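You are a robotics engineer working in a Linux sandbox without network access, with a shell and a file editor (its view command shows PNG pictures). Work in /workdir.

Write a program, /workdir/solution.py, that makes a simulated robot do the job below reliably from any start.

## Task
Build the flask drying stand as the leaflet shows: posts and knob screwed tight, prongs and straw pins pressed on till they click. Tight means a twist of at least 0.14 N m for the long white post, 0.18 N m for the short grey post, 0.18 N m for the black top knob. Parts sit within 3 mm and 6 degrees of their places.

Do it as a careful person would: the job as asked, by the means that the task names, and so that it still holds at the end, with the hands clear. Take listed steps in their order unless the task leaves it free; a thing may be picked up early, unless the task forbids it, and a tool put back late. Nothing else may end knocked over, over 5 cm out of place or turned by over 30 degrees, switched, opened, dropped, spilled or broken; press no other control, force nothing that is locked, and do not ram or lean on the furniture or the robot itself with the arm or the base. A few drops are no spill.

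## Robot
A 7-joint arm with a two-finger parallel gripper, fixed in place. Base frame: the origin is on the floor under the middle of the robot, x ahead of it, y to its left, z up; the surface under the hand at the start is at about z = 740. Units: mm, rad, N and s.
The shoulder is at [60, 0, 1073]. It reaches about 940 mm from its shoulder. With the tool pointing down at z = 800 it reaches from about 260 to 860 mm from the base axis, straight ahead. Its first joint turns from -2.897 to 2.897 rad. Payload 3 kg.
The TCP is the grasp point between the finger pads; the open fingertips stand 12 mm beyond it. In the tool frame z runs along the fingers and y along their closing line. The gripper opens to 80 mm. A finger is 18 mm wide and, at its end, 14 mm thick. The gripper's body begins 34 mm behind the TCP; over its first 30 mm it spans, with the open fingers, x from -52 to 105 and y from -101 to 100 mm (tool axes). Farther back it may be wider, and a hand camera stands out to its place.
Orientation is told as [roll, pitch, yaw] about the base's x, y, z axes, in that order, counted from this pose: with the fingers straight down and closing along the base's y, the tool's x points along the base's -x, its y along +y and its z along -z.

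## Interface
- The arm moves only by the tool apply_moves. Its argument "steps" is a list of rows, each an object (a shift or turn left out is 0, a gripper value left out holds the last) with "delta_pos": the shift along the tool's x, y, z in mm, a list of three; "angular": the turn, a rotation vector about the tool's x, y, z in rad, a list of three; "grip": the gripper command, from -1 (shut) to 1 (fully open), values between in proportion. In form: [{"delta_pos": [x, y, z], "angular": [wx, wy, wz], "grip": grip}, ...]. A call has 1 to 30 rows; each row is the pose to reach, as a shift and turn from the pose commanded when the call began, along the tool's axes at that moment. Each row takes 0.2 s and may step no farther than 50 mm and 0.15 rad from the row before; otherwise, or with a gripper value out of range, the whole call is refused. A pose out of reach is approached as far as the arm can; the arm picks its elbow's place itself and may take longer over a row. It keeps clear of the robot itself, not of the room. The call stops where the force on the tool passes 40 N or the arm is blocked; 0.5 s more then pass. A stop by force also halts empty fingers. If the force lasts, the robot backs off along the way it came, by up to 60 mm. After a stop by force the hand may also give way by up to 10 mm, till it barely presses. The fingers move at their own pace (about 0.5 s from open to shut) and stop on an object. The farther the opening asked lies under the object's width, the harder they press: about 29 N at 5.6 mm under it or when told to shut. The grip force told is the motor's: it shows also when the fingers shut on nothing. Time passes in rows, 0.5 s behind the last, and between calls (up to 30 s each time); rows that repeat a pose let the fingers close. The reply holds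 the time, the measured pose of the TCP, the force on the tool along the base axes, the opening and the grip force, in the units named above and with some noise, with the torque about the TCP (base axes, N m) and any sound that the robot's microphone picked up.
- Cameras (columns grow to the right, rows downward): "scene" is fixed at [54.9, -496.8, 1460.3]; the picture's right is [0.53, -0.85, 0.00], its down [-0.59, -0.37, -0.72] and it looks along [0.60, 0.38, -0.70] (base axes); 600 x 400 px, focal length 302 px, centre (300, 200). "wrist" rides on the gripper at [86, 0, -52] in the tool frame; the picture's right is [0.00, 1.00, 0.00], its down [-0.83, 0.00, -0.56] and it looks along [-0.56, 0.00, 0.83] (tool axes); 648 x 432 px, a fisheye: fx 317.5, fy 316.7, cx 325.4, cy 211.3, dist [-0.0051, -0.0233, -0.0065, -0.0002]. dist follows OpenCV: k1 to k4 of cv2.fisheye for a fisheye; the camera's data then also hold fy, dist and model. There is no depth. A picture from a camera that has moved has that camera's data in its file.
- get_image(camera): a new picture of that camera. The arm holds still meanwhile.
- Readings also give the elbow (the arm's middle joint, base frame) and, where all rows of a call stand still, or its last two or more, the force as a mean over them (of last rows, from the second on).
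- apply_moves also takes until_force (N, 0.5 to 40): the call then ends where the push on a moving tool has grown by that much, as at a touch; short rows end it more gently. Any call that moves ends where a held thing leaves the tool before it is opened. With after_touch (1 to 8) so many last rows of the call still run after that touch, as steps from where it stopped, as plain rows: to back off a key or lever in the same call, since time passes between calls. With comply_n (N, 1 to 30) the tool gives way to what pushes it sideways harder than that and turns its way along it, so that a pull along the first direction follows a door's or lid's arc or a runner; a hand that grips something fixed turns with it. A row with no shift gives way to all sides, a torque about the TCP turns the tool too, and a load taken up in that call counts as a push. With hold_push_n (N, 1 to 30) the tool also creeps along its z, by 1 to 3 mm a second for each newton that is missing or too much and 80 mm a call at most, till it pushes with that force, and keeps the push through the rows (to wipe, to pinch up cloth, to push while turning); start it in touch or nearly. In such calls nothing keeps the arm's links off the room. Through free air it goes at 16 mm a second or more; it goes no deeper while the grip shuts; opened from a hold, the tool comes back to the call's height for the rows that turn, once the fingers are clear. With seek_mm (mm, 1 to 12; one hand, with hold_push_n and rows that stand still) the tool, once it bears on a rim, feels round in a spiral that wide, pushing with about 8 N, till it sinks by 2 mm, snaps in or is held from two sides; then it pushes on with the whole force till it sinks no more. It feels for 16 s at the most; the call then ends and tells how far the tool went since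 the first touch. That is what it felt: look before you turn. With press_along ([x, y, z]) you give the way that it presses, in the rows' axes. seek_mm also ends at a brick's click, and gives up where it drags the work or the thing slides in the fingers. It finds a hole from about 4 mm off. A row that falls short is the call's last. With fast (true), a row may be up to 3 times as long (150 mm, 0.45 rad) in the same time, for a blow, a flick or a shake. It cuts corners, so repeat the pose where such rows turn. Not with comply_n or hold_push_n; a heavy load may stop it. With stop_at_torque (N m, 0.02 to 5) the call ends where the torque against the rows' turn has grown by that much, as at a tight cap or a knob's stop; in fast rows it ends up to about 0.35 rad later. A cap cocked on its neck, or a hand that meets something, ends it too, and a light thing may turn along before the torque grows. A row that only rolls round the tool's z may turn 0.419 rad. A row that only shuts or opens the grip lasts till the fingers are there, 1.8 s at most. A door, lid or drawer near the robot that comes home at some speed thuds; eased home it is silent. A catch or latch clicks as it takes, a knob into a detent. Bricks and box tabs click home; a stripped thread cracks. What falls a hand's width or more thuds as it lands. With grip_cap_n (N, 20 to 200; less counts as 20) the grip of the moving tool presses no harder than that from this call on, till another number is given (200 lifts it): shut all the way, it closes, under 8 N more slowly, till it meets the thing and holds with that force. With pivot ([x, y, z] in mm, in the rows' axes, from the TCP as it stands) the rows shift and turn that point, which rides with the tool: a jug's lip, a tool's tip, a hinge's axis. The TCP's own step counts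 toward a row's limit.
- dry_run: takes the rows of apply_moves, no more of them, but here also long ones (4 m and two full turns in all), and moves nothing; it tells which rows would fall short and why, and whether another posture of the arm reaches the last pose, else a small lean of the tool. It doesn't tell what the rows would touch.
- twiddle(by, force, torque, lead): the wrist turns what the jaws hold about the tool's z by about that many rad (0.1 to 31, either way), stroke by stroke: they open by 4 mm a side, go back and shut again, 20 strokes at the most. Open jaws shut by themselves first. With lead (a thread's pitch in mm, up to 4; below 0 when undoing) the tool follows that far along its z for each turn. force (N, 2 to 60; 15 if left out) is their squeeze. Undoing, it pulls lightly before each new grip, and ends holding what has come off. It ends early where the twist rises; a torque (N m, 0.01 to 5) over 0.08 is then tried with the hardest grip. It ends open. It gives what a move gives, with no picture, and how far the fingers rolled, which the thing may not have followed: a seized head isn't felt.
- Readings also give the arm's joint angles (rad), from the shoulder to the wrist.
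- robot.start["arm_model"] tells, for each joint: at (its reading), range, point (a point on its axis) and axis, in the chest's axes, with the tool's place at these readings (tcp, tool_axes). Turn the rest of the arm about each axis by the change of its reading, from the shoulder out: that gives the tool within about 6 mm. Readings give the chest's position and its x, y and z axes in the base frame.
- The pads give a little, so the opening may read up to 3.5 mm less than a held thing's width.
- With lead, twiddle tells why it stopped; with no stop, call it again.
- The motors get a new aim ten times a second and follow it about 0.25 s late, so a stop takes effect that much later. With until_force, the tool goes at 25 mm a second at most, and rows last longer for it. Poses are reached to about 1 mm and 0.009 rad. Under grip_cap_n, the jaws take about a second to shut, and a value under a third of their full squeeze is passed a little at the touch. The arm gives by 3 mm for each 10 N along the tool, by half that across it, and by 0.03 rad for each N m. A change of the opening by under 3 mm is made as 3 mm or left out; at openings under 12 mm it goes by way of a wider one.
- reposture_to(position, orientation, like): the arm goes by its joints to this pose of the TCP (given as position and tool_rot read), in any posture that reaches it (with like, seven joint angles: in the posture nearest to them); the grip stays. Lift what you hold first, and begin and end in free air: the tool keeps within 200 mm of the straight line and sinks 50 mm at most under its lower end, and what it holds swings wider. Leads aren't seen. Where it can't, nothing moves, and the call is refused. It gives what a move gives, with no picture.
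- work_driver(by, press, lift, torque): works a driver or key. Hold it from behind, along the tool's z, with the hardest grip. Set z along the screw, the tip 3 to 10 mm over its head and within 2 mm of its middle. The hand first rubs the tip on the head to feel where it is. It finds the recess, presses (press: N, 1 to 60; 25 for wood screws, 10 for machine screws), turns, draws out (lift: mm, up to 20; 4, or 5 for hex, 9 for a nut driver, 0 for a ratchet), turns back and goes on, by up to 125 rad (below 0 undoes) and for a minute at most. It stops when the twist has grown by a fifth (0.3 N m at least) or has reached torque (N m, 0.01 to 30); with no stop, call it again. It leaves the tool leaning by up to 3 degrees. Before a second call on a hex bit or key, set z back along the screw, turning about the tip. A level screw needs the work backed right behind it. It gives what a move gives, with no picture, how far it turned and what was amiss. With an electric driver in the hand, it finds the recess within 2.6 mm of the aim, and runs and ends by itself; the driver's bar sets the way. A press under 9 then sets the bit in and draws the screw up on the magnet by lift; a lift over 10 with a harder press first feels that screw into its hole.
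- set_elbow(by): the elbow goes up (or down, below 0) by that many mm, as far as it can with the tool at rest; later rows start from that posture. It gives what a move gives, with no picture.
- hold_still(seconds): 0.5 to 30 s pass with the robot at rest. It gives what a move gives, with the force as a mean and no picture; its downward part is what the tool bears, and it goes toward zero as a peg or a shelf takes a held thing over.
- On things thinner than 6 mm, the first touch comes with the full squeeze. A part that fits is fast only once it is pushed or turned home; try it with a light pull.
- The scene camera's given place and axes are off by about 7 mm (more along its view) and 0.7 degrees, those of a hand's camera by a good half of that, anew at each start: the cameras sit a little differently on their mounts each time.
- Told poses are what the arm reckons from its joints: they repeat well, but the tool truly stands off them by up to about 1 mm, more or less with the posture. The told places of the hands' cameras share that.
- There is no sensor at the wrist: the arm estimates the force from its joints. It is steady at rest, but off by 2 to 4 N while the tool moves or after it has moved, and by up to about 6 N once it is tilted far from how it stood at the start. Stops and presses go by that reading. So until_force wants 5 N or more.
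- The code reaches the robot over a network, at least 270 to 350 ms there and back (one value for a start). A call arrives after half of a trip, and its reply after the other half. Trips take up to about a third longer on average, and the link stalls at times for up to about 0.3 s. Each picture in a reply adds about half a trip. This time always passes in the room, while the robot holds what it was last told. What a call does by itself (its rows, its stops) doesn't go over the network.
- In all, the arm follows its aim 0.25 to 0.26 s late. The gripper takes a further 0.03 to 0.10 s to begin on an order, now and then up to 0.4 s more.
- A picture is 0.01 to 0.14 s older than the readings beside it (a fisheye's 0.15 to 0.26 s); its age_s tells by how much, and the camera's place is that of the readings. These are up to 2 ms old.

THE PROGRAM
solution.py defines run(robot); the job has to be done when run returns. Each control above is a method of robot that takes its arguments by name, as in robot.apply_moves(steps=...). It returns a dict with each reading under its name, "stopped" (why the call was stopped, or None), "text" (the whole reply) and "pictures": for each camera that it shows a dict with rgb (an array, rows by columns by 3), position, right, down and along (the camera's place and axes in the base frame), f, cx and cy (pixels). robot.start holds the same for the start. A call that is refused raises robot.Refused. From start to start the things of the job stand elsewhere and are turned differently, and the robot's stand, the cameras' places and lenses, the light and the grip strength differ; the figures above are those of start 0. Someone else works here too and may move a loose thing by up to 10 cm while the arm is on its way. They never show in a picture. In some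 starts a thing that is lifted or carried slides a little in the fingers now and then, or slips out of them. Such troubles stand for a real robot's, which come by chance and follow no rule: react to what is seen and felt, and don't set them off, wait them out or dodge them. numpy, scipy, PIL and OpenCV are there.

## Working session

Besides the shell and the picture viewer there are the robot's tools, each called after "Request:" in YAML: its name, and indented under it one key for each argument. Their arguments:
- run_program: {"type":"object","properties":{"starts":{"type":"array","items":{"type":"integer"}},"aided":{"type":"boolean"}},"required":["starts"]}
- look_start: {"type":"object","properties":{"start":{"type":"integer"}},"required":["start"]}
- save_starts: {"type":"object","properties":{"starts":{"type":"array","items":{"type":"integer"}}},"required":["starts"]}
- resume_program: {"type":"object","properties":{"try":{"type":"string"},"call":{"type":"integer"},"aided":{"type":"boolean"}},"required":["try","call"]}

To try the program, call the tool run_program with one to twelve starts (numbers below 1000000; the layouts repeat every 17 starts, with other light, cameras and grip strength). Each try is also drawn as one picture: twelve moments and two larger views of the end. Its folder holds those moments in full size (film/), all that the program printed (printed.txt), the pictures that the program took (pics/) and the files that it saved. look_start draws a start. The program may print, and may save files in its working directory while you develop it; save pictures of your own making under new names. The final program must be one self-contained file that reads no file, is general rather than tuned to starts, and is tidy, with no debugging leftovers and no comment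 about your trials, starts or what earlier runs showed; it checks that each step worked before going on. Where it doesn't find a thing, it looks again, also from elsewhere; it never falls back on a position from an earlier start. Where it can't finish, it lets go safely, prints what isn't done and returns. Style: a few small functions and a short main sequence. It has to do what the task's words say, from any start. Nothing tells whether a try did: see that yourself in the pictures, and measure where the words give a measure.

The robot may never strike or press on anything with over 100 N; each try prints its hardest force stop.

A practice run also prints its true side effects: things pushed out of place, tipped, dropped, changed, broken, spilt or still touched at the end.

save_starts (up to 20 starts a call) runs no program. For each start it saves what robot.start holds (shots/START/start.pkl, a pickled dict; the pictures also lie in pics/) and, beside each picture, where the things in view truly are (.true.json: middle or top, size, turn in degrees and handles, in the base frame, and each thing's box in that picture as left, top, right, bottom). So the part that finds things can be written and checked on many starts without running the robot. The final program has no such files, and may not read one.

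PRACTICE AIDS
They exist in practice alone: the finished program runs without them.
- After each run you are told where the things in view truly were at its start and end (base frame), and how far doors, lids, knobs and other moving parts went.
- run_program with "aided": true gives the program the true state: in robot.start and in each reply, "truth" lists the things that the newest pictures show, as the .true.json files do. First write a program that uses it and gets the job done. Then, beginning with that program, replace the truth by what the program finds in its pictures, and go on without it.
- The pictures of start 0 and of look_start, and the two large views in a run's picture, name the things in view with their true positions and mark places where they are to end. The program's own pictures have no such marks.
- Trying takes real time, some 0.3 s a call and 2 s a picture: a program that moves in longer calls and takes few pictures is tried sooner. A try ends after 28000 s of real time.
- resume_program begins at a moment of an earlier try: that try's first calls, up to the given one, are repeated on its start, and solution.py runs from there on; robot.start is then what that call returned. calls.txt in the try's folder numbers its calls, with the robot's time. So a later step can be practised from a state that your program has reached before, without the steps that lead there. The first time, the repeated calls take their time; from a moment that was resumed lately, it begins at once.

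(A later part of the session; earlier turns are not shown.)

Request:
run_program:
  starts: [90,91,92,93,94,95,96,97,98,99,100,101]

```text
start 90: the program ran to its end; ended at 1404 s after 764 calls; force stops 0; side effects: none; picture: runs/049_start90/film.png
truly, at the start (base frame, mm): white drip tray middle [432.0, 73.0, 750.0], turned 102.0 degrees; green prong tip middle [660.0, 100.0, 752.0], turned 4.0 degrees; green prong tip middle [578.0, -39.0, 752.0], turned -6.0 degrees; green prong tip middle [623.0, -614.0, 752.0], turned 10.0 degrees; green prong tip middle [419.0, -359.0, 752.0], turned 168.0 degrees; brush cup middle [520.0, 272.0, 776.0], turned 27.0 degrees; green lid dish middle [524.0, -283.0, 750.0], turned -83.0 degrees; seal hanger middle [836.0, -423.0, 750.0], turned 95.0 degrees; flask prong middle [563.0, 24.0, 809.0], turned 164.0 degrees; flask prong middle [581.0, 93.0, 809.0], turned 97.0 degrees; flask prong middle [847.0, -178.0, 809.0], turned 57.0 degrees; flask prong middle [599.0, -451.0, 809.0], turned -45.0 degrees; straw pin middle [779.0, 71.0, 790.0], turned -56.0 degrees; straw pin middle [686.0, 202.0, 790.0], turned -58.0 degrees; long white post middle [764.0, -520.0, 795.0], turned -114.0 degrees; short grey post middle [592.0, -147.0, 782.0], turned 164.0 degrees
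truly, at the end (base frame, mm): white drip tray middle [684.0, -120.0, 758.0], turned -90.0 degrees; green prong tip middle [771.0, -232.0, 918.0], turned 24.0 degrees; green prong tip middle [771.0, -8.0, 918.0], turned 60.0 degrees; green prong tip middle [680.0, -8.0, 918.0], turned -92.0 degrees; green prong tip middle [681.0, -232.0, 918.0], turned -166.0 degrees; brush cup middle [675.0, -120.0, 814.0], turned -8.0 degrees; green lid dish middle [766.0, -120.0, 866.0], turned -61.0 degrees; seal hanger middle [753.0, -121.0, 938.0], turned -88.0 degrees; flask prong middle [770.0, -8.0, 848.0], turned -139.0 degrees; flask prong middle [680.0, -8.0, 848.0], turned 25.0 degrees; flask prong middle [770.0, -232.0, 848.0], turned -148.0 degrees; flask prong middle [680.0, -232.0, 848.0], turned 14.0 degrees; straw pin middle [667.0, -176.0, 828.0], turned -19.0 degrees; straw pin middle [667.0, -64.0, 828.0], turned -84.0 degrees; long white post middle [765.0, -120.0, 833.0], turned 63.0 degrees; short grey post middle [765.0, -120.0, 918.0], turned 136.0 degrees
Setback: the brush cup is not where it was.
The stand is built.

start 91: the program ran to its end; ended at 1475 s after 831 calls; force stops 0; side effects: none; picture: runs/049_start91/film.png
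truly, at the start (base frame, mm): white drip tray middle [557.0, 88.0, 750.0], turned 35.0 degrees; green prong tip middle [534.0, 332.0, 752.0], turned -91.0 degrees; green prong tip middle [550.0, 272.0, 752.0], turned 81.0 degrees; green prong tip middle [640.0, -69.0, 752.0], turned -140.0 degrees; green prong tip middle [533.0, -36.0, 752.0], turned 135.0 degrees; brush cup middle [654.0, 229.0, 776.0], turned -136.0 degrees; green lid dish middle [619.0, -240.0, 750.0], turned -93.0 degrees; seal hanger middle [468.0, -155.0, 750.0], turned 84.0 degrees; flask prong middle [635.0, 405.0, 809.0], turned 126.0 degrees; flask prong middle [916.0, 269.0, 809.0], turned 95.0 degrees; flask prong middle [608.0, -138.0, 809.0], turned 13.0 degrees; flask prong middle [835.0, -373.0, 809.0], turned -4.0 degrees; straw pin middle [846.0, 151.0, 790.0], turned -72.0 degrees; straw pin middle [851.0, 237.0, 790.0], turned -93.0 degrees; long white post middle [615.0, -420.0, 795.0], turned -40.0 degrees; short grey post middle [510.0, -372.0, 782.0], turned -150.0 degrees
truly, at the end (base frame, mm): white drip tray middle [734.0, -71.0, 758.0], turned -90.0 degrees; green prong tip middle [730.0, 42.0, 918.0], turned -123.0 degrees; green prong tip middle [730.0, -182.0, 918.0], turned 33.0 degrees; green prong tip middle [820.0, 42.0, 918.0], turned 158.0 degrees; green prong tip middle [820.0, -182.0, 918.0], turned 126.0 degrees; brush cup middle [726.0, -70.0, 814.0], turned -166.0 degrees; green lid dish middle [815.0, -70.0, 866.0], turned -105.0 degrees; seal hanger middle [804.0, -70.0, 938.0], turned -88.0 degrees; flask prong middle [730.0, 42.0, 848.0], turned 75.0 degrees; flask prong middle [820.0, 42.0, 848.0], turned 31.0 degrees; flask prong middle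 [730.0, -182.0, 848.0], turned 37.0 degrees; flask prong middle [820.0, -182.0, 848.0], turned -41.0 degrees; straw pin middle [717.0, -126.0, 828.0], turned 150.0 degrees; straw pin middle [717.0, -14.0, 828.0], turned -160.0 degrees; long white post middle [815.0, -70.0, 833.0], turned -58.0 degrees; short grey post middle [815.0, -70.0, 918.0], turned -142.0 degrees
Setback: the brush cup is not where it was.
Setback: the flask prong slipped out of the fingers.
Setback: the prong tip slipped out of the fingers.
The stand is built.

start 92: the program ran to its end; ended at 1116 s after 635 calls; force stops 0; side effects: none; picture: runs/049_start92/film.png
truly, at the start (base frame, mm): white drip tray middle [409.0, 186.0, 750.0], turned -19.0 degrees; green prong tip middle [626.0, 291.0, 752.0], turned -43.0 degrees; green prong tip middle [799.0, 182.0, 752.0], turned 20.0 degrees; green prong tip middle [480.0, -223.0, 752.0], turned -38.0 degrees; green prong tip middle [538.0, -144.0, 752.0], turned 36.0 degrees; brush cup middle [814.0, 271.0, 776.0], turned 39.0 degrees; green lid dish middle [538.0, -25.0, 750.0], turned -66.0 degrees; seal hanger middle [564.0, -376.0, 750.0], turned 162.0 degrees; flask prong middle [700.0, 241.0, 809.0], turned 111.0 degrees; flask prong middle [941.0, 190.0, 809.0], turned 103.0 degrees; flask prong middle [808.0, -438.0, 809.0], turned 22.0 degrees; flask prong middle [613.0, -511.0, 809.0], turned -173.0 degrees; straw pin middle [666.0, 125.0, 790.0], turned -111.0 degrees; straw pin middle [589.0, 94.0, 790.0], turned -97.0 degrees; long white post middle [413.0, -432.0, 795.0], turned -101.0 degrees; short grey post middle [747.0, -314.0, 782.0], turned 53.0 degrees
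truly, at the end (base frame, mm): white drip tray middle [684.0, -121.0, 758.0], turned -90.0 degrees; green prong tip middle [680.0, -8.0, 918.0], turned -63.0 degrees; green prong tip middle [770.0, -7.0, 918.0], turned -33.0 degrees; green prong tip middle [771.0, -231.0, 918.0], turned -69.0 degrees; green prong tip middle [681.0, -232.0, 918.0], turned 23.0 degrees; brush cup middle [675.0, -120.0, 814.0], turned 38.0 degrees; green lid dish middle [766.0, -120.0, 866.0], turned -83.0 degrees; seal hanger middle [754.0, -120.0, 938.0], turned -91.0 degrees; flask prong middle [771.0, -8.0, 848.0], turned 150.0 degrees; flask prong middle [681.0, -8.0, 848.0], turned 81.0 degrees; flask prong middle [771.0, -232.0, 848.0], turned 174.0 degrees; flask prong middle [681.0, -232.0, 848.0], turned -113.0 degrees; straw pin middle [668.0, -64.0, 828.0], turned 180.0 degrees; straw pin middle [668.0, -176.0, 828.0], turned -63.0 degrees; long white post middle [766.0, -120.0, 833.0], turned -60.0 degrees; short grey post middle [766.0, -120.0, 918.0], turned 93.0 degrees
The stand is built.

start 93: the program ran to its end; ended at 1083 s after 625 calls; force stops 0; side effects: none; picture: runs/049_start93/film.png
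truly, at the start (base frame, mm): white drip tray middle [432.0, 141.0, 750.0], turned 68.0 degrees; green prong tip middle [693.0, 272.0, 752.0], turned 66.0 degrees; green prong tip middle [593.0, 458.0, 752.0], turned -8.0 degrees; green prong tip middle [554.0, -6.0, 752.0], turned -79.0 degrees; green prong tip middle [442.0, -45.0, 752.0], turned -87.0 degrees; brush cup middle [594.0, 363.0, 776.0], turned -86.0 degrees; green lid dish middle [555.0, -145.0, 750.0], turned -90.0 degrees; seal hanger middle [812.0, -328.0, 750.0], turned 69.0 degrees; flask prong middle [915.0, 308.0, 809.0], turned 107.0 degrees; flask prong middle [843.0, 336.0, 809.0], turned 1.0 degrees; flask prong middle [748.0, -202.0, 809.0], turned -92.0 degrees; flask prong middle [467.0, -183.0, 809.0], turned -64.0 degrees; straw pin middle [591.0, 254.0, 790.0], turned -97.0 degrees; straw pin middle [622.0, 301.0, 790.0], turned -95.0 degrees; long white post middle [524.0, -320.0, 795.0], turned -111.0 degrees; short grey post middle [716.0, -409.0, 782.0], turned -30.0 degrees
truly, at the end (base frame, mm): white drip tray middle [684.0, 81.0, 758.0], turned -90.0 degrees; green prong tip middle [770.0, 192.0, 918.0], turned -8.0 degrees; green prong tip middle [680.0, 193.0, 918.0], turned -30.0 degrees; green prong tip middle [770.0, -31.0, 918.0], turned -41.0 degrees; green prong tip middle [681.0, -32.0, 918.0], turned -71.0 degrees; brush cup middle [675.0, 80.0, 814.0], turned -62.0 degrees; green lid dish middle [766.0, 81.0, 866.0], turned -67.0 degrees; seal hanger middle [754.0, 81.0, 938.0], turned -90.0 degrees; flask prong middle [680.0, 193.0, 848.0], turned -27.0 degrees; flask prong middle [770.0, 193.0, 848.0], turned -127.0 degrees; flask prong middle [771.0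, -31.0, 848.0], turned 2.0 degrees; flask prong middle [681.0, -31.0, 848.0], turned -24.0 degrees; straw pin middle [668.0, 24.0, 828.0], turned -82.0 degrees; straw pin middle [667.0, 137.0, 828.0], turned -172.0 degrees; long white post middle [765.0, 81.0, 833.0], turned -70.0 degrees; short grey post middle [765.0, 81.0, 918.0], turned -23.0 degrees
The stand is built.

start 94: the program ran to its end; ended at 1153 s after 680 calls; force stops 0; side effects: none; picture: runs/049_start94/film.png
truly, at the start (base frame, mm): white drip tray middle [503.0, -12.0, 750.0], turned -76.0 degrees; green prong tip middle [715.0, 209.0, 752.0], turned -42.0 degrees; green prong tip middle [863.0, 26.0, 752.0], turned 60.0 degrees; green prong tip middle [790.0, -401.0, 752.0], turned 168.0 degrees; green prong tip middle [643.0, -421.0, 752.0], turned 92.0 degrees; brush cup middle [699.0, 312.0, 776.0], turned -162.0 degrees; green lid dish middle [722.0, -563.0, 750.0], turned 37.0 degrees; seal hanger middle [462.0, -549.0, 750.0], turned 10.0 degrees; flask prong middle [431.0, 154.0, 809.0], turned -15.0 degrees; flask prong middle [841.0, 130.0, 809.0], turned -30.0 degrees; flask prong middle [711.0, -430.0, 809.0], turned 17.0 degrees; flask prong middle [475.0, -335.0, 809.0], turned 16.0 degrees; straw pin middle [761.0, 107.0, 790.0], turned -96.0 degrees; straw pin middle [714.0, 149.0, 790.0], turned -121.0 degrees; long white post middle [644.0, -305.0, 795.0], turned 5.0 degrees; short grey post middle [551.0, -240.0, 782.0], turned -133.0 degrees
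truly, at the end (base frame, mm): white drip tray middle [684.0, -121.0, 758.0], turned -90.0 degrees; green prong tip middle [681.0, -8.0, 918.0], turned -50.0 degrees; green prong tip middle [771.0, -9.0, 918.0], turned -151.0 degrees; green prong tip middle [770.0, -233.0, 918.0], turned -171.0 degrees; green prong tip middle [680.0, -233.0, 918.0], turned 107.0 degrees; brush cup middle [676.0, -121.0, 814.0], turned 61.0 degrees; green lid dish middle [765.0, -121.0, 866.0], turned 157.0 degrees; seal hanger middle [772.0, -131.0, 938.0], turned 34.0 degrees; flask prong middle [681.0, -9.0, 848.0], turned -60.0 degrees; flask prong middle [771.0, -9.0, 848.0], turned 18.0 degrees; flask prong middle [770.0, -233.0, 848.0], turned -9.0 degrees; flask prong middle [680.0, -233.0, 848.0], turned 74.0 degrees; straw pin middle [667.0, -177.0, 828.0], turned -39.0 degrees; straw pin middle [668.0, -65.0, 828.0], turned 179.0 degrees; long white post middle [766.0, -121.0, 833.0], turned 22.0 degrees; short grey post middle [766.0, -121.0, 918.0], turned -173.0 degrees
Setback: the prong tip is not where it was.
The stand is built.

start 95: the program ran to its end; ended at 1466 s after 793 calls; force stops 0; side effects: none; picture: runs/049_start95/film.png
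truly, at the start (base frame, mm): white drip tray middle [466.0, 69.0, 750.0], turned -172.0 degrees; green prong tip middle [798.0, 91.0, 752.0], turned 66.0 degrees; green prong tip middle [594.0, -208.0, 752.0], turned -169.0 degrees; green prong tip middle [562.0, -288.0, 752.0], turned -11.0 degrees; green prong tip middle [787.0, -504.0, 752.0], turned -13.0 degrees; brush cup middle [856.0, -24.0, 776.0], turned -107.0 degrees; green lid dish middle [486.0, -422.0, 750.0], turned -44.0 degrees; seal hanger middle [656.0, -520.0, 750.0], turned -6.0 degrees; flask prong middle [668.0, 123.0, 809.0], turned -156.0 degrees; flask prong middle [800.0, 216.0, 809.0], turned 146.0 degrees; flask prong middle [906.0, -275.0, 809.0], turned 65.0 degrees; flask prong middle [640.0, -618.0, 809.0], turned 114.0 degrees; straw pin middle [763.0, -2.0, 790.0], turned -73.0 degrees; straw pin middle [803.0, 45.0, 790.0], turned -92.0 degrees; long white post middle [817.0, -427.0, 795.0], turned -83.0 degrees; short grey post middle [609.0, -118.0, 782.0], turned 23.0 degrees
truly, at the end (base frame, mm): white drip tray middle [746.0, -213.0, 758.0], turned -91.0 degrees; green prong tip middle [835.0, -104.0, 918.0], turned 22.0 degrees; green prong tip middle [740.0, -326.0, 918.0], turned 127.0 degrees; green prong tip middle [830.0, -328.0, 918.0], turned 44.0 degrees; green prong tip middle [745.0, -101.0, 918.0], turned -16.0 degrees; brush cup middle [737.0, -213.0, 814.0], turned -84.0 degrees; green lid dish middle [828.0, -216.0, 866.0], turned -18.0 degrees; seal hanger middle [821.0, -225.0, 918.0], turned -33.0 degrees; flask prong middle [740.0, -325.0, 848.0], turned -151.0 degrees; flask prong middle [745.0, -101.0, 848.0], turned 114.0 degrees; flask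 prong middle [835.0, -104.0, 848.0], turned 157.0 degrees; flask prong middle [830.0, -327.0, 848.0], turned -171.0 degrees; straw pin middle [729.0, -270.0, 829.0], turned 164.0 degrees; straw pin middle [731.0, -157.0, 828.0], turned -152.0 degrees; long white post middle [828.0, -215.0, 833.0], turned 93.0 degrees; short grey post middle [828.0, -215.0, 918.0], turned -8.0 degrees
Setback: the flask prong slipped out of the fingers.
Setback: the long white post slipped out of the fingers.
Setback: the lid dish is not where it was.
Setback: the flask prong slid in the fingers.
The stand is built.

start 96: the program ran to its end; ended at 1414 s after 738 calls; force stops 0; side effects: none; picture: runs/049_start96/film.png
truly, at the start (base frame, mm): white drip tray middle [479.0, 337.0, 750.0], turned 104.0 degrees; green prong tip middle [586.0, 186.0, 752.0], turned -24.0 degrees; green prong tip middle [781.0, 304.0, 752.0], turned 133.0 degrees; green prong tip middle [731.0, -414.0, 752.0], turned -158.0 degrees; green prong tip middle [846.0, -251.0, 752.0], turned -123.0 degrees; brush cup middle [526.0, 74.0, 776.0], turned -170.0 degrees; green lid dish middle [545.0, -156.0, 750.0], turned 106.0 degrees; seal hanger middle [573.0, -529.0, 750.0], turned -105.0 degrees; flask prong middle [588.0, -50.0, 809.0], turned -99.0 degrees; flask prong middle [850.0, 362.0, 809.0], turned -23.0 degrees; flask prong middle [841.0, -353.0, 809.0], turned 119.0 degrees; flask prong middle [487.0, -305.0, 809.0], turned 1.0 degrees; straw pin middle [853.0, 81.0, 790.0], turned -57.0 degrees; straw pin middle [634.0, 286.0, 790.0], turned -121.0 degrees; long white post middle [651.0, -340.0, 795.0], turned -72.0 degrees; short grey post middle [859.0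, -31.0, 782.0], turned -152.0 degrees
truly, at the end (base frame, mm): white drip tray middle [684.0, -21.0, 758.0], turned -90.0 degrees; green prong tip middle [771.0, 91.0, 918.0], turned 44.0 degrees; green prong tip middle [681.0, 91.0, 918.0], turned 117.0 degrees; green prong tip middle [680.0, -132.0, 918.0], turned -140.0 degrees; green prong tip middle [770.0, -133.0, 918.0], turned -136.0 degrees; brush cup middle [676.0, -20.0, 814.0], turned 164.0 degrees; green lid dish middle [766.0, -21.0, 866.0], turned 112.0 degrees; seal hanger middle [772.0, -11.0, 938.0], turned 149.0 degrees; flask prong middle [681.0, 92.0, 848.0], turned -127.0 degrees; flask prong middle [771.0, 91.0, 848.0], turned -140.0 degrees; flask prong middle [770.0, -133.0, 848.0], turned -86.0 degrees; flask prong middle [680.0, -132.0, 848.0], turned 56.0 degrees; straw pin middle [667.0, -76.0, 828.0], turned 98.0 degrees; straw pin middle [668.0, 36.0, 828.0], turned 151.0 degrees; long white post middle [766.0, -21.0, 833.0], turned -44.0 degrees; short grey post middle [766.0, -21.0, 918.0], turned 153.0 degrees
Setback: the brush cup is not where it was.
Setback: the brush cup slid in the fingers.
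Setback: the straw pin slipped out of the fingers.
The stand is built.

start 97: the program ran to its end; ended at 1103 s after 657 calls; force stops 0; side effects: none; picture: runs/049_start97/film.png
truly, at the start (base frame, mm): white drip tray middle [406.0, 0.0, 750.0], turned -9.0 degrees; green prong tip middle [529.0, 244.0, 752.0], turned 124.0 degrees; green prong tip middle [576.0, 262.0, 752.0], turned -164.0 degrees; green prong tip middle [865.0, -248.0, 752.0], turned -109.0 degrees; green prong tip middle [535.0, -277.0, 752.0], turned -104.0 degrees; brush cup middle [438.0, 403.0, 776.0], turned 156.0 degrees; green lid dish middle [563.0, -148.0, 750.0], turned -105.0 degrees; seal hanger middle [380.0, -273.0, 750.0], turned -110.0 degrees; flask prong middle [592.0, 386.0, 809.0], turned -57.0 degrees; flask prong middle [849.0, 272.0, 809.0], turned 43.0 degrees; flask prong middle [785.0, -221.0, 809.0], turned 120.0 degrees; flask prong middle [749.0, -300.0, 809.0], turned -120.0 degrees; straw pin middle [636.0, 273.0, 790.0], turned -86.0 degrees; straw pin middle [697.0, 403.0, 790.0], turned -115.0 degrees; long white post middle [735.0, -154.0, 795.0], turned 52.0 degrees; short grey post middle [552.0, 101.0, 782.0], turned 8.0 degrees
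truly, at the end (base frame, mm): white drip tray middle [684.0, 79.0, 758.0], turned -90.0 degrees; green prong tip middle [681.0, 192.0, 918.0], turned 115.0 degrees; green prong tip middle [772.0, 192.0, 918.0], turned -106.0 degrees; green prong tip middle [771.0, -32.0, 918.0], turned 66.0 degrees; green prong tip middle [681.0, -32.0, 918.0], turned -67.0 degrees; brush cup middle [676.0, 80.0, 814.0], turned 107.0 degrees; green lid dish middle [766.0, 80.0, 866.0], turned -92.0 degrees; seal hanger middle [754.0, 80.0, 938.0], turned -91.0 degrees; flask prong middle [681.0, 192.0, 848.0], turned -105.0 degrees; flask prong middle [771.0, 192.0, 848.0], turned -102.0 degrees; flask prong middle [771.0, -32.0, 848.0], turned 176.0 degrees; flask prong middle [681.0, -32.0, 848.0], turned -81.0 degrees; straw pin middle [668.0, 24.0, 828.0], turned -87.0 degrees; straw pin middle [668.0, 136.0, 828.0], turned 151.0 degrees; long white post middle [766.0, 80.0, 833.0], turned -30.0 degrees; short grey post middle [766.0, 80.0, 918.0], turned -33.0 degrees
The stand is built.

start 98: the program ran to its end; ended at 1157 s after 664 calls; force stops 0; side effects: none; picture: runs/049_start98/film.png
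truly, at the start (base frame, mm): white drip tray middle [357.0, 454.0, 750.0], turned 133.0 degrees; green prong tip middle [604.0, 57.0, 752.0], turned 149.0 degrees; green prong tip middle [627.0, 337.0, 752.0], turned -63.0 degrees; green prong tip middle [747.0, -104.0, 752.0], turned -69.0 degrees; green prong tip middle [553.0, -264.0, 752.0], turned -32.0 degrees; brush cup middle [565.0, 531.0, 776.0], turned -121.0 degrees; green lid dish middle [478.0, 147.0, 750.0], turned 163.0 degrees; seal hanger middle [534.0, -375.0, 750.0], turned 10.0 degrees; flask prong middle [807.0, 368.0, 809.0], turned -168.0 degrees; flask prong middle [771.0, 288.0, 809.0], turned 45.0 degrees; flask prong middle [680.0, -170.0, 809.0], turned -80.0 degrees; flask prong middle [593.0, -82.0, 809.0], turned -99.0 degrees; straw pin middle [603.0, 231.0, 790.0], turned -94.0 degrees; straw pin middle [853.0, 298.0, 790.0], turned -86.0 degrees; long white post middle [854.0, 6.0, 795.0], turned 26.0 degrees; short grey post middle [832.0, -381.0, 782.0], turned -99.0 degrees
truly, at the end (base frame, mm): white drip tray middle [684.0, 79.0, 758.0], turned -90.0 degrees; green prong tip middle [680.0, -32.0, 918.0], turned -82.0 degrees; green prong tip middle [770.0, 192.0, 918.0], turned -69.0 degrees; green prong tip middle [771.0, -32.0, 918.0], turned -24.0 degrees; green prong tip middle [680.0, 192.0, 918.0], turned 13.0 degrees; brush cup middle [676.0, 80.0, 814.0], turned -169.0 degrees; green lid dish middle [766.0, 80.0, 866.0], turned 151.0 degrees; seal hanger middle [754.0, 80.0, 938.0], turned -90.0 degrees; flask prong middle [770.0, 192.0, 848.0], turned 61.0 degrees; flask prong middle [680.0, 192.0, 848.0], turned 9.0 degrees; flask prong middle [771.0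, -32.0, 848.0], turned 11.0 degrees; flask prong middle [681.0, -32.0, 848.0], turned -73.0 degrees; straw pin middle [668.0, 24.0, 828.0], turned -63.0 degrees; straw pin middle [668.0, 136.0, 828.0], turned -122.0 degrees; long white post middle [765.0, 80.0, 833.0], turned 32.0 degrees; short grey post middle [765.0, 80.0, 918.0], turned 167.0 degrees
The stand is built.

start 99: the program ran to its end; ended at 1484 s after 781 calls; force stops 0; side effects: none; picture: runs/049_start99/film.png
truly, at the start (base frame, mm): white drip tray middle [485.0, 339.0, 750.0], turned 179.0 degrees; green prong tip middle [625.0, 313.0, 752.0], turned 158.0 degrees; green prong tip middle [534.0, 100.0, 752.0], turned 5.0 degrees; green prong tip middle [597.0, -390.0, 752.0], turned -71.0 degrees; green prong tip middle [506.0, -249.0, 752.0], turned 77.0 degrees; brush cup middle [773.0, 315.0, 776.0], turned 12.0 degrees; green lid dish middle [714.0, -393.0, 750.0], turned -30.0 degrees; seal hanger middle [465.0, -62.0, 750.0], turned 14.0 degrees; flask prong middle [400.0, 115.0, 809.0], turned 113.0 degrees; flask prong middle [597.0, 202.0, 809.0], turned 166.0 degrees; flask prong middle [857.0, -125.0, 809.0], turned -177.0 degrees; flask prong middle [872.0, -391.0, 809.0], turned -156.0 degrees; straw pin middle [649.0, 203.0, 790.0], turned -119.0 degrees; straw pin middle [810.0, 201.0, 790.0], turned -120.0 degrees; long white post middle [614.0, -274.0, 795.0], turned 79.0 degrees; short grey post middle [725.0, -268.0, 782.0], turned -171.0 degrees
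truly, at the end (base frame, mm): white drip tray middle [684.0, -20.0, 758.0], turned -90.0 degrees; green prong tip middle [680.0, 93.0, 918.0], turned 140.0 degrees; green prong tip middle [770.0, 93.0, 918.0], turned 50.0 degrees; green prong tip middle [681.0, -131.0, 918.0], turned -36.0 degrees; green prong tip middle [771.0, -131.0, 918.0], turned 45.0 degrees; brush cup middle [676.0, -19.0, 814.0], turned 16.0 degrees; green lid dish middle [766.0, -18.0, 866.0], turned 0.0 degrees; seal hanger middle [772.0, -29.0, 938.0], turned 31.0 degrees; flask prong middle [682.0, -131.0, 848.0], turned 123.0 degrees; flask prong middle [770.0, 93.0, 848.0], turned -158.0 degrees; flask prong middle [772.0, -131.0, 848.0], turned -17.0 degrees; flask prong middle [680.0, 93.0, 848.0], turned -131.0 degrees; straw pin middle [668.0, -75.0, 828.0], turned 103.0 degrees; straw pin middle [668.0, 37.0, 828.0], turned 179.0 degrees; long white post middle [766.0, -19.0, 833.0], turned 104.0 degrees; short grey post middle [766.0, -19.0, 918.0], turned -174.0 degrees
Setback: the seal hanger is not where it was.
Setback: the straw pin slid in the fingers.
Setback: the flask prong slid in the fingers.
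Setback: the prong tip slipped out of the fingers.
The stand is built.

start 100: the program ran to its end; ended at 1180 s after 670 calls; force stops 0; side effects: none; picture: runs/049_start100/film.png
truly, at the start (base frame, mm): white drip tray middle [414.0, 188.0, 750.0], turned 81.0 degrees; green prong tip middle [624.0, 336.0, 752.0], turned -116.0 degrees; green prong tip middle [782.0, 400.0, 752.0], turned -164.0 degrees; green prong tip middle [760.0, -347.0, 752.0], turned -14.0 degrees; green prong tip middle [327.0, -115.0, 752.0], turned 122.0 degrees; brush cup middle [602.0, 466.0, 776.0], turned -40.0 degrees; green lid dish middle [505.0, -422.0, 750.0], turned -66.0 degrees; seal hanger middle [442.0, -106.0, 750.0], turned 142.0 degrees; flask prong middle [830.0, 377.0, 809.0], turned 5.0 degrees; flask prong middle [836.0, 288.0, 809.0], turned -59.0 degrees; flask prong middle [628.0, -251.0, 809.0], turned 47.0 degrees; flask prong middle [721.0, -258.0, 809.0], turned -4.0 degrees; straw pin middle [620.0, 281.0, 790.0], turned -66.0 degrees; straw pin middle [721.0, 320.0, 790.0], turned -80.0 degrees; long white post middle [743.0, -201.0, 795.0], turned 71.0 degrees; short grey post middle [744.0, -124.0, 782.0], turned -88.0 degrees
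truly, at the end (base frame, mm): white drip tray middle [684.0, 81.0, 758.0], turned -90.0 degrees; green prong tip middle [770.0, 193.0, 918.0], turned -99.0 degrees; green prong tip middle [680.0, 192.0, 918.0], turned -179.0 degrees; green prong tip middle [770.0, -32.0, 918.0], turned 51.0 degrees; green prong tip middle [680.0, -31.0, 918.0], turned 122.0 degrees; brush cup middle [675.0, 81.0, 814.0], turned -83.0 degrees; green lid dish middle [765.0, 81.0, 866.0], turned -12.0 degrees; seal hanger middle [771.0, 90.0, 938.0], turned 148.0 degrees; flask prong middle [680.0, 192.0, 848.0], turned -74.0 degrees; flask prong middle [770.0, 193.0, 848.0], turned 157.0 degrees; flask prong middle [680.0, -32.0, 848.0], turned 89.0 degrees; flask prong middle [770.0, -31.0, 848.0], turned 95.0 degrees; straw pin middle [667.0, 24.0, 828.0], turned -44.0 degrees; straw pin middle [667.0, 136.0, 828.0], turned -153.0 degrees; long white post middle [765.0, 81.0, 833.0], turned 44.0 degrees; short grey post middle [765.0, 81.0, 918.0], turned -55.0 degrees
Setback: the prong tip is not where it was.
The stand is built.

start 101: the program ran to its end; ended at 1146 s after 668 calls; force stops 0; side effects: none; picture: runs/049_start101/film.png
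truly, at the start (base frame, mm): white drip tray middle [455.0, 222.0, 750.0], turned 115.0 degrees; green prong tip middle [554.0, 82.0, 752.0], turned 1.0 degrees; green prong tip middle [707.0, 257.0, 752.0], turned -6.0 degrees; green prong tip middle [722.0, -433.0, 752.0], turned -106.0 degrees; green prong tip middle [758.0, -218.0, 752.0], turned 31.0 degrees; brush cup middle [619.0, 348.0, 776.0], turned -136.0 degrees; green lid dish middle [464.0, -33.0, 750.0], turned 110.0 degrees; seal hanger middle [632.0, -282.0, 750.0], turned 1.0 degrees; flask prong middle [696.0, 340.0, 809.0], turned -161.0 degrees; flask prong middle [637.0, 240.0, 809.0], turned 5.0 degrees; flask prong middle [853.0, -51.0, 809.0], turned -20.0 degrees; flask prong middle [553.0, -133.0, 809.0], turned -122.0 degrees; straw pin middle [611.0, 178.0, 790.0], turned -84.0 degrees; straw pin middle [710.0, 202.0, 790.0], turned -86.0 degrees; long white post middle [846.0, -352.0, 795.0], turned -74.0 degrees; short grey post middle [468.0, -255.0, 782.0], turned -48.0 degrees
truly, at the end (base frame, mm): white drip tray middle [684.0, -19.0, 758.0], turned -90.0 degrees; green prong tip middle [681.0, -132.0, 918.0], turned -9.0 degrees; green prong tip middle [770.0, 92.0, 918.0], turned 18.0 degrees; green prong tip middle [681.0, 92.0, 918.0], turned -65.0 degrees; green prong tip middle [770.0, -131.0, 918.0], turned 61.0 degrees; brush cup middle [676.0, -20.0, 814.0], turned -120.0 degrees; green lid dish middle [765.0, -20.0, 866.0], turned 101.0 degrees; seal hanger middle [771.0, -30.0, 938.0], turned 31.0 degrees; flask prong middle [680.0, 92.0, 848.0], turned 147.0 degrees; flask prong middle [770.0, 92.0, 848.0], turned 41.0 degrees; flask prong middle [771.0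, -132.0, 848.0], turned 54.0 degrees; flask prong middle [681.0, -132.0, 848.0], turned -88.0 degrees; straw pin middle [668.0, -76.0, 828.0], turned 29.0 degrees; straw pin middle [667.0, 36.0, 828.0], turned -141.0 degrees; long white post middle [766.0, -20.0, 833.0], turned 108.0 degrees; short grey post middle [766.0, -20.0, 918.0], turned -45.0 degrees
The stand is built.
```

View /workdir/runs/049_start95/film.png

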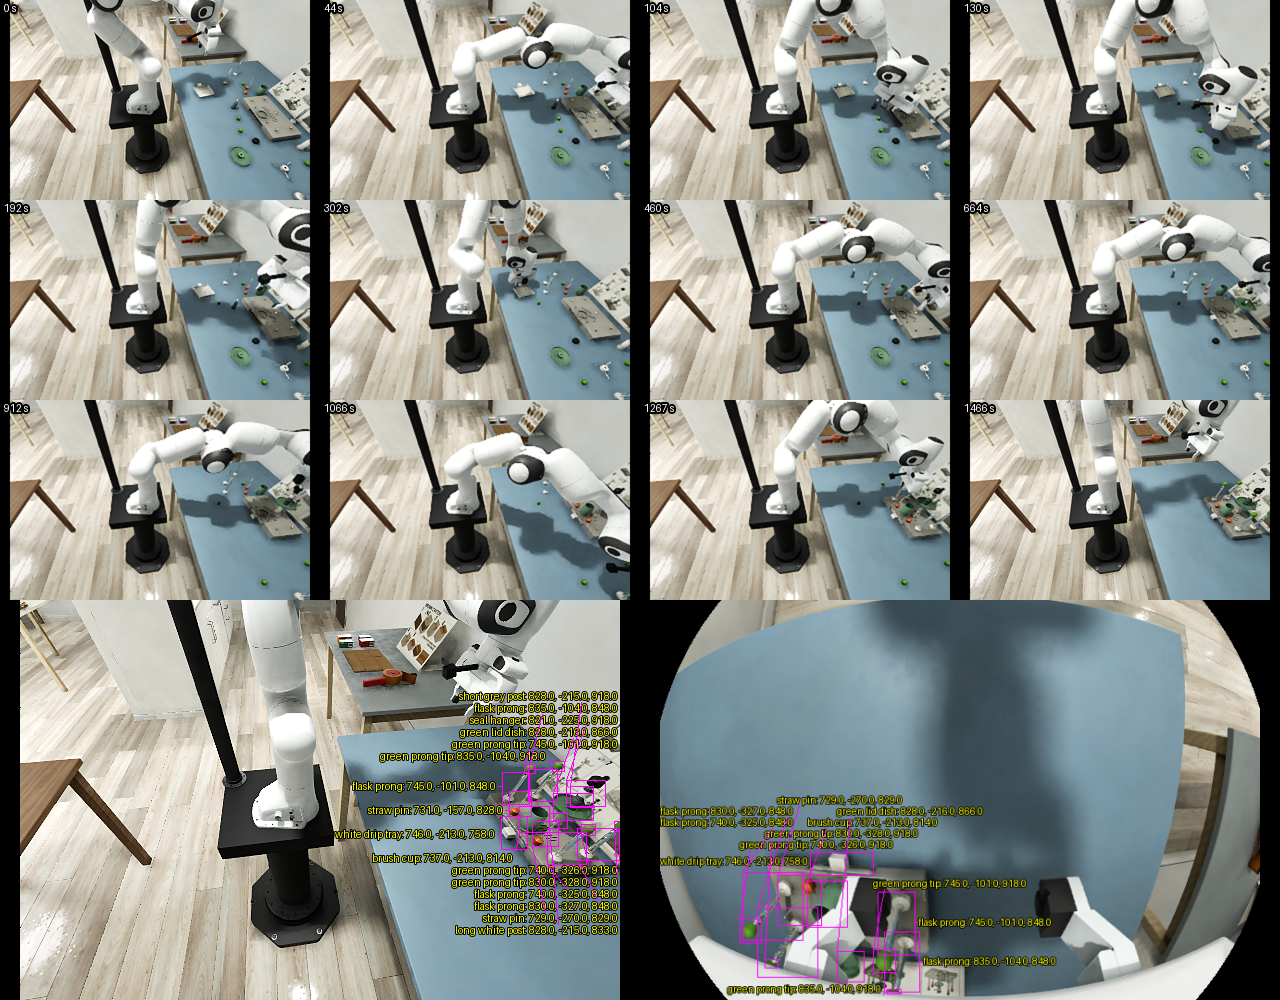

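```bash
cd /workdir; grep -v "  apply\|    pic\|see_held $\|target" runs/049_start95/log.txt | cut -c1-200 | head -150
```

```text
[  22 p 10 t  38.5] > recover 
[  24 p 10 t  45.7] > take_stock 
[  38 p 16 t  67.1] < base [ 775.19 -220.74  740.  ] 0.0012501531681006442 leaflet [ 947.04 -210.71  740.  ] mount [ 1.08  0.74 -5.98 -0.   -0.01  0.  ] [0.   0.   2.44]
[  38 p 16 t  67.1] <   drip tray  [467.57  54.91 740.  ] -1.42
[  38 p 16 t  67.1] <   lid dish  [ 487.12 -423.31  740.  ] 0.0
[  38 p 16 t  67.1] <   prong tip  [ 593.69 -209.57  740.  ] 0.0
[  38 p 16 t  67.1] <   prong tip  [ 561.79 -289.08  740.  ] 0.0
[  38 p 16 t  67.1] <   prong tip  [797.37  90.06 740.  ] 0.0
[  38 p 16 t  67.1] <   prong tip  [ 787.2  -505.13  740.  ] 0.0
[  38 p 16 t  67.1] <   straw pin  [763.31  -2.62 740.  ] 0.0
[  38 p 16 t  67.1] <   straw pin  [803.45  44.35 740.  ] 0.0
[  38 p 16 t  67.1] <   long white post  [ 817.4  -428.11  740.  ] 0.0
[  38 p 16 t  67.1] <   seal hanger  [ 658.01 -509.41  740.  ] 1.46
[  38 p 16 t  67.1] <   flask prong  [800.69 215.49 740.  ] 0.0
[  38 p 16 t  67.1] <   flask prong  [ 640.84 -619.91  740.  ] 0.0
[  38 p 16 t  67.1] <   flask prong  [667.96 122.04 740.  ] 0.0
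[  38 p 16 t  67.1] <   flask prong  [ 905.86 -276.51  740.  ] 0.0
[  38 p 16 t  67.1] <   top knob  [ 609.92 -360.5   740.  ] 0.0
[  38 p 16 t  67.1] <   short grey post  [ 609.38 -118.5   740.  ] 0.0
[  38 p 16 t  67.1] <   brush cup  [856.42 -24.94 740.  ] 0.0
[  38 p 16 t  67.1] > stand_up 
[  38 p 16 t  67.1] > carry_out (0, 'drip tray')
[  38 p 16 t  67.1] > pick_up ('prong tip', array([ 593.69, -209.57,  740.  ]), (0, 0), array([ 593.69, -209.57,  754.  ,    0.5 ,    0.  ]), array([528.  , -68.  , 754.  ,  -0.32,   0.  ]), 13)
[  47 p 18 t 112.5] > set_aside 
[  49 p 19 t 116.0] < see_held True [-0.43  0.03 13.47]
[  53 p 19 t 123.6] > pick_up ('prong tip', array([ 561.79, -289.08,  740.  ]), (0, 0), array([ 561.79, -289.08,  754.  ,   -0.52,    0.  ]), array([ 528.  , -548.  ,  754.  ,   -0.86,    0.  ]), 25)
[  56 p 19 t 129.9]      set_e 0 {'by': 100} [ 562.7 -289.   876.6] [-0.01  0.   -0.52] F [ 1. -0.  0.] Tz -0.02 w 39.1 j [-0.02  0.42 -0.5   2.1   0.31  0.68 -0.21]  
[  63 p 21 t 138.4] > set_aside 
[  65 p 22 t 141.6] < see_held True [-0.12  0.4  13.63]
[  69 p 22 t 149.3] > pick_up ('flask prong', array([ 905.86, -276.51,  740.  ]), (0.6, 0), array([ 905.86, -276.51,  858.  ,    2.48,    0.6 ]), array([624.  ,  28.  , 858.  ,  -0.65,   0.6 ]), 25)
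[  79 p 24 t 170.0] > set_aside 
[  80 p 24 t 172.1] ! set_aside the flask prong slipped out of the fingers
[  80 p 24 t 172.1] ! carry_out the flask prong slipped out of the fingers
[  80 p 24 t 172.1] > recover 
[  82 p 24 t 174.9] > take_stock 
[  97 p 30 t 200.0] < base [ 774.96 -220.62  740.  ] 0.0016472970924675738 leaflet [ 947.04 -210.71  740.  ] mount [ 1.08  0.74 -5.98 -0.   -0.01  0.  ] [0.   0.   2.44]
[  97 p 30 t 200.0] <   drip tray  [467.56  54.72 740.  ] -1.42
[  97 p 30 t 200.0] <   lid dish  [ 487.15 -423.27  740.  ] 0.0
[  97 p 30 t 200.0] <   prong tip  [527.75 -70.39 740.  ] 0.0
[  97 p 30 t 200.0] <   prong tip  [797.16  90.14 740.  ] 0.0
[  97 p 30 t 200.0] <   prong tip  [ 787.08 -505.03  740.  ] 0.0
[  97 p 30 t 200.0] <   prong tip  [ 527.72 -548.96  740.  ] 0.0
[  97 p 30 t 200.0] <   straw pin  [763.06  -2.56 740.  ] 0.0
[  97 p 30 t 200.0] <   straw pin  [803.17  44.43 740.  ] 0.0
[  97 p 30 t 200.0] <   long white post  [ 817.52 -428.04  740.  ] 0.0
[  97 p 30 t 200.0] <   seal hanger  [ 657.68 -509.4   740.  ] 1.46
[  97 p 30 t 200.0] <   flask prong  [800.32 215.69 740.  ] 0.0
[  97 p 30 t 200.0] <   flask prong  [667.95 121.98 740.  ] 0.0
[  97 p 30 t 200.0] <   flask prong  [ 640.58 -619.68  740.  ] 0.0
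[  97 p 30 t 200.0] <   flask prong  [ 904.82 -277.41  740.  ] 0.0
[  97 p 30 t 200.0] <   top knob  [ 609.81 -360.42  740.  ] 0.0
[  97 p 30 t 200.0] <   short grey post  [ 609.37 -118.39  740.  ] 0.0
[  97 p 30 t 200.0] <   brush cup  [856.14 -24.73 740.  ] 0.0
[  97 p 30 t 200.0] > stand_up 
[  97 p 30 t 200.0] > carry_out (0, 'drip tray')
[  97 p 30 t 200.0] > pick_up ('flask prong', array([ 904.82, -277.41,  740.  ]), (0.6, 0), array([ 904.82, -277.41,  858.  ,    2.48,    0.6 ]), array([624.  ,  28.  , 858.  ,  -0.65,   0.6 ]), 25)
[ 107 p 32 t 247.4] > set_aside 
[ 110 p 33 t 256.0] < see_held True [-67.09  -0.51  97.19]
[ 114 p 33 t 263.6] > fetch 
[ 114 p 33 t 263.6] > pick_up ('short grey post', array([ 609.37, -118.39,  740.  ]), (0, 0), array([ 609.37, -118.39,  793.  ,   -0.21,    0.  ]), array([600.  , 220.  , 793.  ,   0.04,   0.  ]), 25)
[ 117 p 33 t 271.2]      set_e 0 {'by': 100} [ 609.  -118.6  915.1] [-0.    0.   -0.21] F [ 2.  1. -2.] Tz 0.02 w 40.1 j [ 0.17  0.28 -0.39  2.17  0.15  0.73 -0.1 ]  
[ 124 p 35 t 279.6] > set_aside 
[ 126 p 36 t 284.4] < see_held True [-0.37 -0.41 52.5 ]
[ 130 p 36 t 292.2] > pick_up ('drip tray', array([467.56,  54.72, 740.  ]), (0.08, 0), array([457.51, 121.97, 757.68,  -1.42,   0.08]), array([ 677.96, -220.78,  767.68,    0.  ,    0.08]), 9)
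[ 139 p 38 t 306.1] < fetch 0.0016472970924676922 [-69.19  -0.14  11.76]
[ 139 p 38 t 306.1] > line_up 
[ 141 p 39 t 310.5] < see_held True [-67.89  -0.11  11.87]
[ 143 p 40 t 313.8] < see_held True [-67.71   0.05  11.88]
[ 144 p 40 t 315.5] < line_up [ 679.52 -220.78  767.66    0.      0.09] [-67.71   0.05  11.88]
[ 144 p 40 t 315.5] < base [ 774.96 -220.62  740.  ] 0.0016
[ 154 p 41 t 332.9] > carry_out (1, 'long white post')
[ 154 p 41 t 332.9] > fetch 
[ 154 p 41 t 332.9] > pick_up ('long white post', array([ 817.52, -428.04,  740.  ]), (0.45, 0), array([ 817.52, -428.04,  819.  ,    2.28,    0.45]), array([ 432.  , -572.  ,  819.  ,   -0.99,    0.4
[ 164 p 43 t 350.0] > set_aside 
[ 165 p 43 t 353.0] ! set_aside the long white post slipped out of the fingers
[ 165 p 43 t 353.0] ! fetch the long white post slipped out of the fingers
[ 165 p 43 t 353.0] ! carry_out the long white post slipped out of the fingers
[ 165 p 43 t 353.0] > recover 
[ 167 p 43 t 355.7] > take_stock 
[ 181 p 49 t 378.4] < base [ 775.14 -220.81  740.  ] 0.0007642286295436009 leaflet [ 947.04 -210.71  740.  ] mount [ 1.08  0.74 -5.98 -0.   -0.01  0.  ] [0.   0.   2.44]
[ 181 p 49 t 378.4] <   lid dish  [ 487.31 -423.41  740.  ] 0.0
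[ 181 p 49 t 378.4] <   prong tip  [527.74 -70.58 740.  ] 0.0
[ 181 p 49 t 378.4] <   prong tip  [797.36  90.46 740.  ] 0.0
[ 181 p 49 t 378.4] <   prong tip  [ 527.83 -549.05  740.  ] 0.0
[ 181 p 49 t 378.4] <   prong tip  [ 787.2  -505.84  740.  ] 0.0
[ 181 p 49 t 378.4] <   straw pin  [763.28  -2.42 740.  ] 0.0
[ 181 p 49 t 378.4] <   straw pin  [803.51  44.58 740.  ] 0.0
[ 181 p 49 t 378.4] <   long white post  [ 742.35 -457.32  740.  ] 0.0
[ 181 p 49 t 378.4] <   seal hanger  [ 657.73 -509.6   740.  ] 1.46
[ 181 p 49 t 378.4] <   flask prong  [623.32  27.68 740.  ] 0.0
[ 181 p 49 t 378.4] <   flask prong  [ 640.62 -619.79  740.  ] 0.0
[ 181 p 49 t 378.4] <   flask prong  [800.51 215.91 740.  ] 0.0
[ 181 p 49 t 378.4] <   flask prong  [668.04 122.21 740.  ] 0.0
[ 181 p 49 t 378.4] <   top knob  [ 609.83 -360.66  740.  ] 0.0
[ 181 p 49 t 378.4] <   short grey post  [600.25 218.93 740.  ] 0.0
[ 181 p 49 t 378.4] <   brush cup  [856.85 -24.95 740.  ] 0.0
[ 181 p 49 t 378.4] > stand_up 
[ 181 p 49 t 378.4] > carry_out (1, 'long white post')
[ 181 p 49 t 378.4] > fetch 
[ 181 p 49 t 378.4] > pick_up ('long white post', array([ 742.35, -457.32,  740.  ]), (0.16, 0), array([ 742.35, -457.32,  819.  ,    1.85,    0.16]), array([ 432.  , -572.  ,  819.  ,   -0.99,    0.1
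[ 191 p 51 t 425.9] > set_aside 
[ 194 p 52 t 433.0] < see_held True [-14.08  -1.02  77.53]
[ 198 p 52 t 441.1] > pick_up ('long white post', array([ 431.81, -572.35,  740.  ]), (0, 0), array([ 431.81, -572.35,  819.  ,   -0.99,    0.  ]), array([ 815.14, -220.78,  857.  ,   -0.28,    0.  ])
[ 201 p 52 t 447.0]      set_e 0 {'by': 100} [ 431.5 -572.5  941.7] [-0. -0. -1.] F [-1.  0. -1.] Tz 0.09 w 39.6 j [-0.64  0.58 -0.42  1.64  0.27  0.98 -0.15]  
[ 208 p 54 t 455.5] < fetch -0.2844431986155493 [ 0.15  0.16 79.16]
[ 208 p 54 t 455.5] > line_up 
[ 210 p 55 t 460.2] < see_held True [ 0.13  0.11 79.14]
[ 212 p 56 t 462.2] < see_held True [ 0.14  0.15 79.15]
[ 213 p 56 t 464.1] < line_up [ 815.63 -220.47  857.15   -0.28   -0.  ] [ 0.14  0.15 79.15]
[ 213 p 56 t 464.1] < base [ 775.69 -220.32  740.  ] -0.0
[ 213 p 56 t 464.1] > engage 
[ 270 p 57 t 558.2] > carry_out (2, 'lid dish')
[ 270 p 57 t 558.2] > fetch 
[ 270 p 57 t 558.2] > pick_up ('lid dish', array([ 487.31, -423.41,  740.  ]), (0, 0), array([ 487.31, -423.41,  757.  ,   -0.78,    0.  ]), array([ 815.69, -220.33,  873.  ,   -0.28,    0.  ]), 15)
[ 276 p 59 t 570.4] ! confirm the lid dish is not where it was
[ 276 p 59 t 570.4] ! pick_up the lid dish is not where it was
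[ 276 p 59 t 570.4] ! fetch the lid dish is not where it was
[ 276 p 59 t 570.4] ! carry_out the lid dish is not where it was
[ 276 p 59 t 570.4] > recover 
[ 278 p 59 t 573.7] > take_stock 
[ 292 p 65 t 597.4] < base [ 775.47 -220.99  740.  ] 0.0010525195222172196 leaflet [ 947.04 -210.71  740.  ] mount [ 1.08  0.74 -5.98 -0.   -0.01  0.  ] [0.   0.   2.44]
[ 292 p 65 t 597.4] <   lid dish  [ 457.65 -489.7   740.  ] 0.0
[ 292 p 65 t 597.4] <   prong tip  [527.9  -70.73 740.  ] 0.0
[ 292 p 65 t 597.4] <   prong tip  [ 787.65 -505.77  740.  ] 0.0
[ 292 p 65 t 597.4] <   prong tip  [797.37  90.1  740.  ] 0.0
[ 292 p 65 t 597.4] <   prong tip  [ 528.12 -549.29  740.  ] 0.0
[ 292 p 65 t 597.4] <   straw pin  [763.26  -2.67 740.  ] 0.0
[ 292 p 65 t 597.4] <   straw pin  [803.5   44.34 740.  ] 0.0
[ 292 p 65 t 597.4] <   seal hanger  [ 657.87 -509.9   740.  ] 1.46
[ 292 p 65 t 597.4] <   flask prong  [623.31  27.42 740.  ] 0.0
[ 292 p 65 t 597.4] <   flask prong  [800.61 215.37 740.  ] 0.0
[ 292 p 65 t 597.4] <   flask prong  [668.03 121.73 740.  ] 0.0
[ 292 p 65 t 597.4] <   flask prong  [ 640.85 -620.25  740.  ] 0.0
[ 292 p 65 t 597.4] <   top knob  [ 610.01 -360.76  740.  ] 0.0
[ 292 p 65 t 597.4] <   short grey post  [600.21 218.62 740.  ] 0.0
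[ 292 p 65 t 597.4] <   brush cup  [856.42 -24.87 740.  ] 0.0
[ 292 p 65 t 597.4] > stand_up 
[ 292 p 65 t 597.4] > carry_out (2, 'lid dish')
[ 292 p 65 t 597.4] > fetch 
[ 292 p 65 t 597.4] > pick_up ('lid dish', array([ 457.65, -489.7 ,  740.  ]), (0, 0), array([ 457.65, -489.7 ,  757.  ,   -0.89,    0.  ]), array([ 815.47, -220.95,  873.  ,   -0.28,    0.  ]), 15)
[ 302 p 67 t 646.0] < fetch -0.28452938133059685 [-0.46  0.07 17.85]
[ 302 p 67 t 646.0] > line_up 
[ 304 p 68 t 650.7] < see_held True [-0.13 -0.03 18.25]
[ 306 p 69 t 652.8] < see_held True [ 0.19 -0.15 18.62]
[ 307 p 69 t 654.7] < line_up [ 815.48 -220.45  874.62   -0.28    0.  ] [ 0.19 -0.15 18.62]
[ 307 p 69 t 654.7] < base [ 775.22 -220.54  740.  ] 0.0002
[ 307 p 69 t 654.7] > engage 
[ 312 p 70 t 663.8] > carry_out (3, 'short grey post')
[ 312 p 70 t 663.8] > fetch 
[ 312 p 70 t 663.8] > pick_up ('short grey post', array([600.21, 218.62, 740.  ]), (0, 0), array([600.21, 218.62, 793.  ,   0.04,   0.  ]), array([ 815.22, -220.53,  929.  ,   -0.28,    0.  ]), 25)
```

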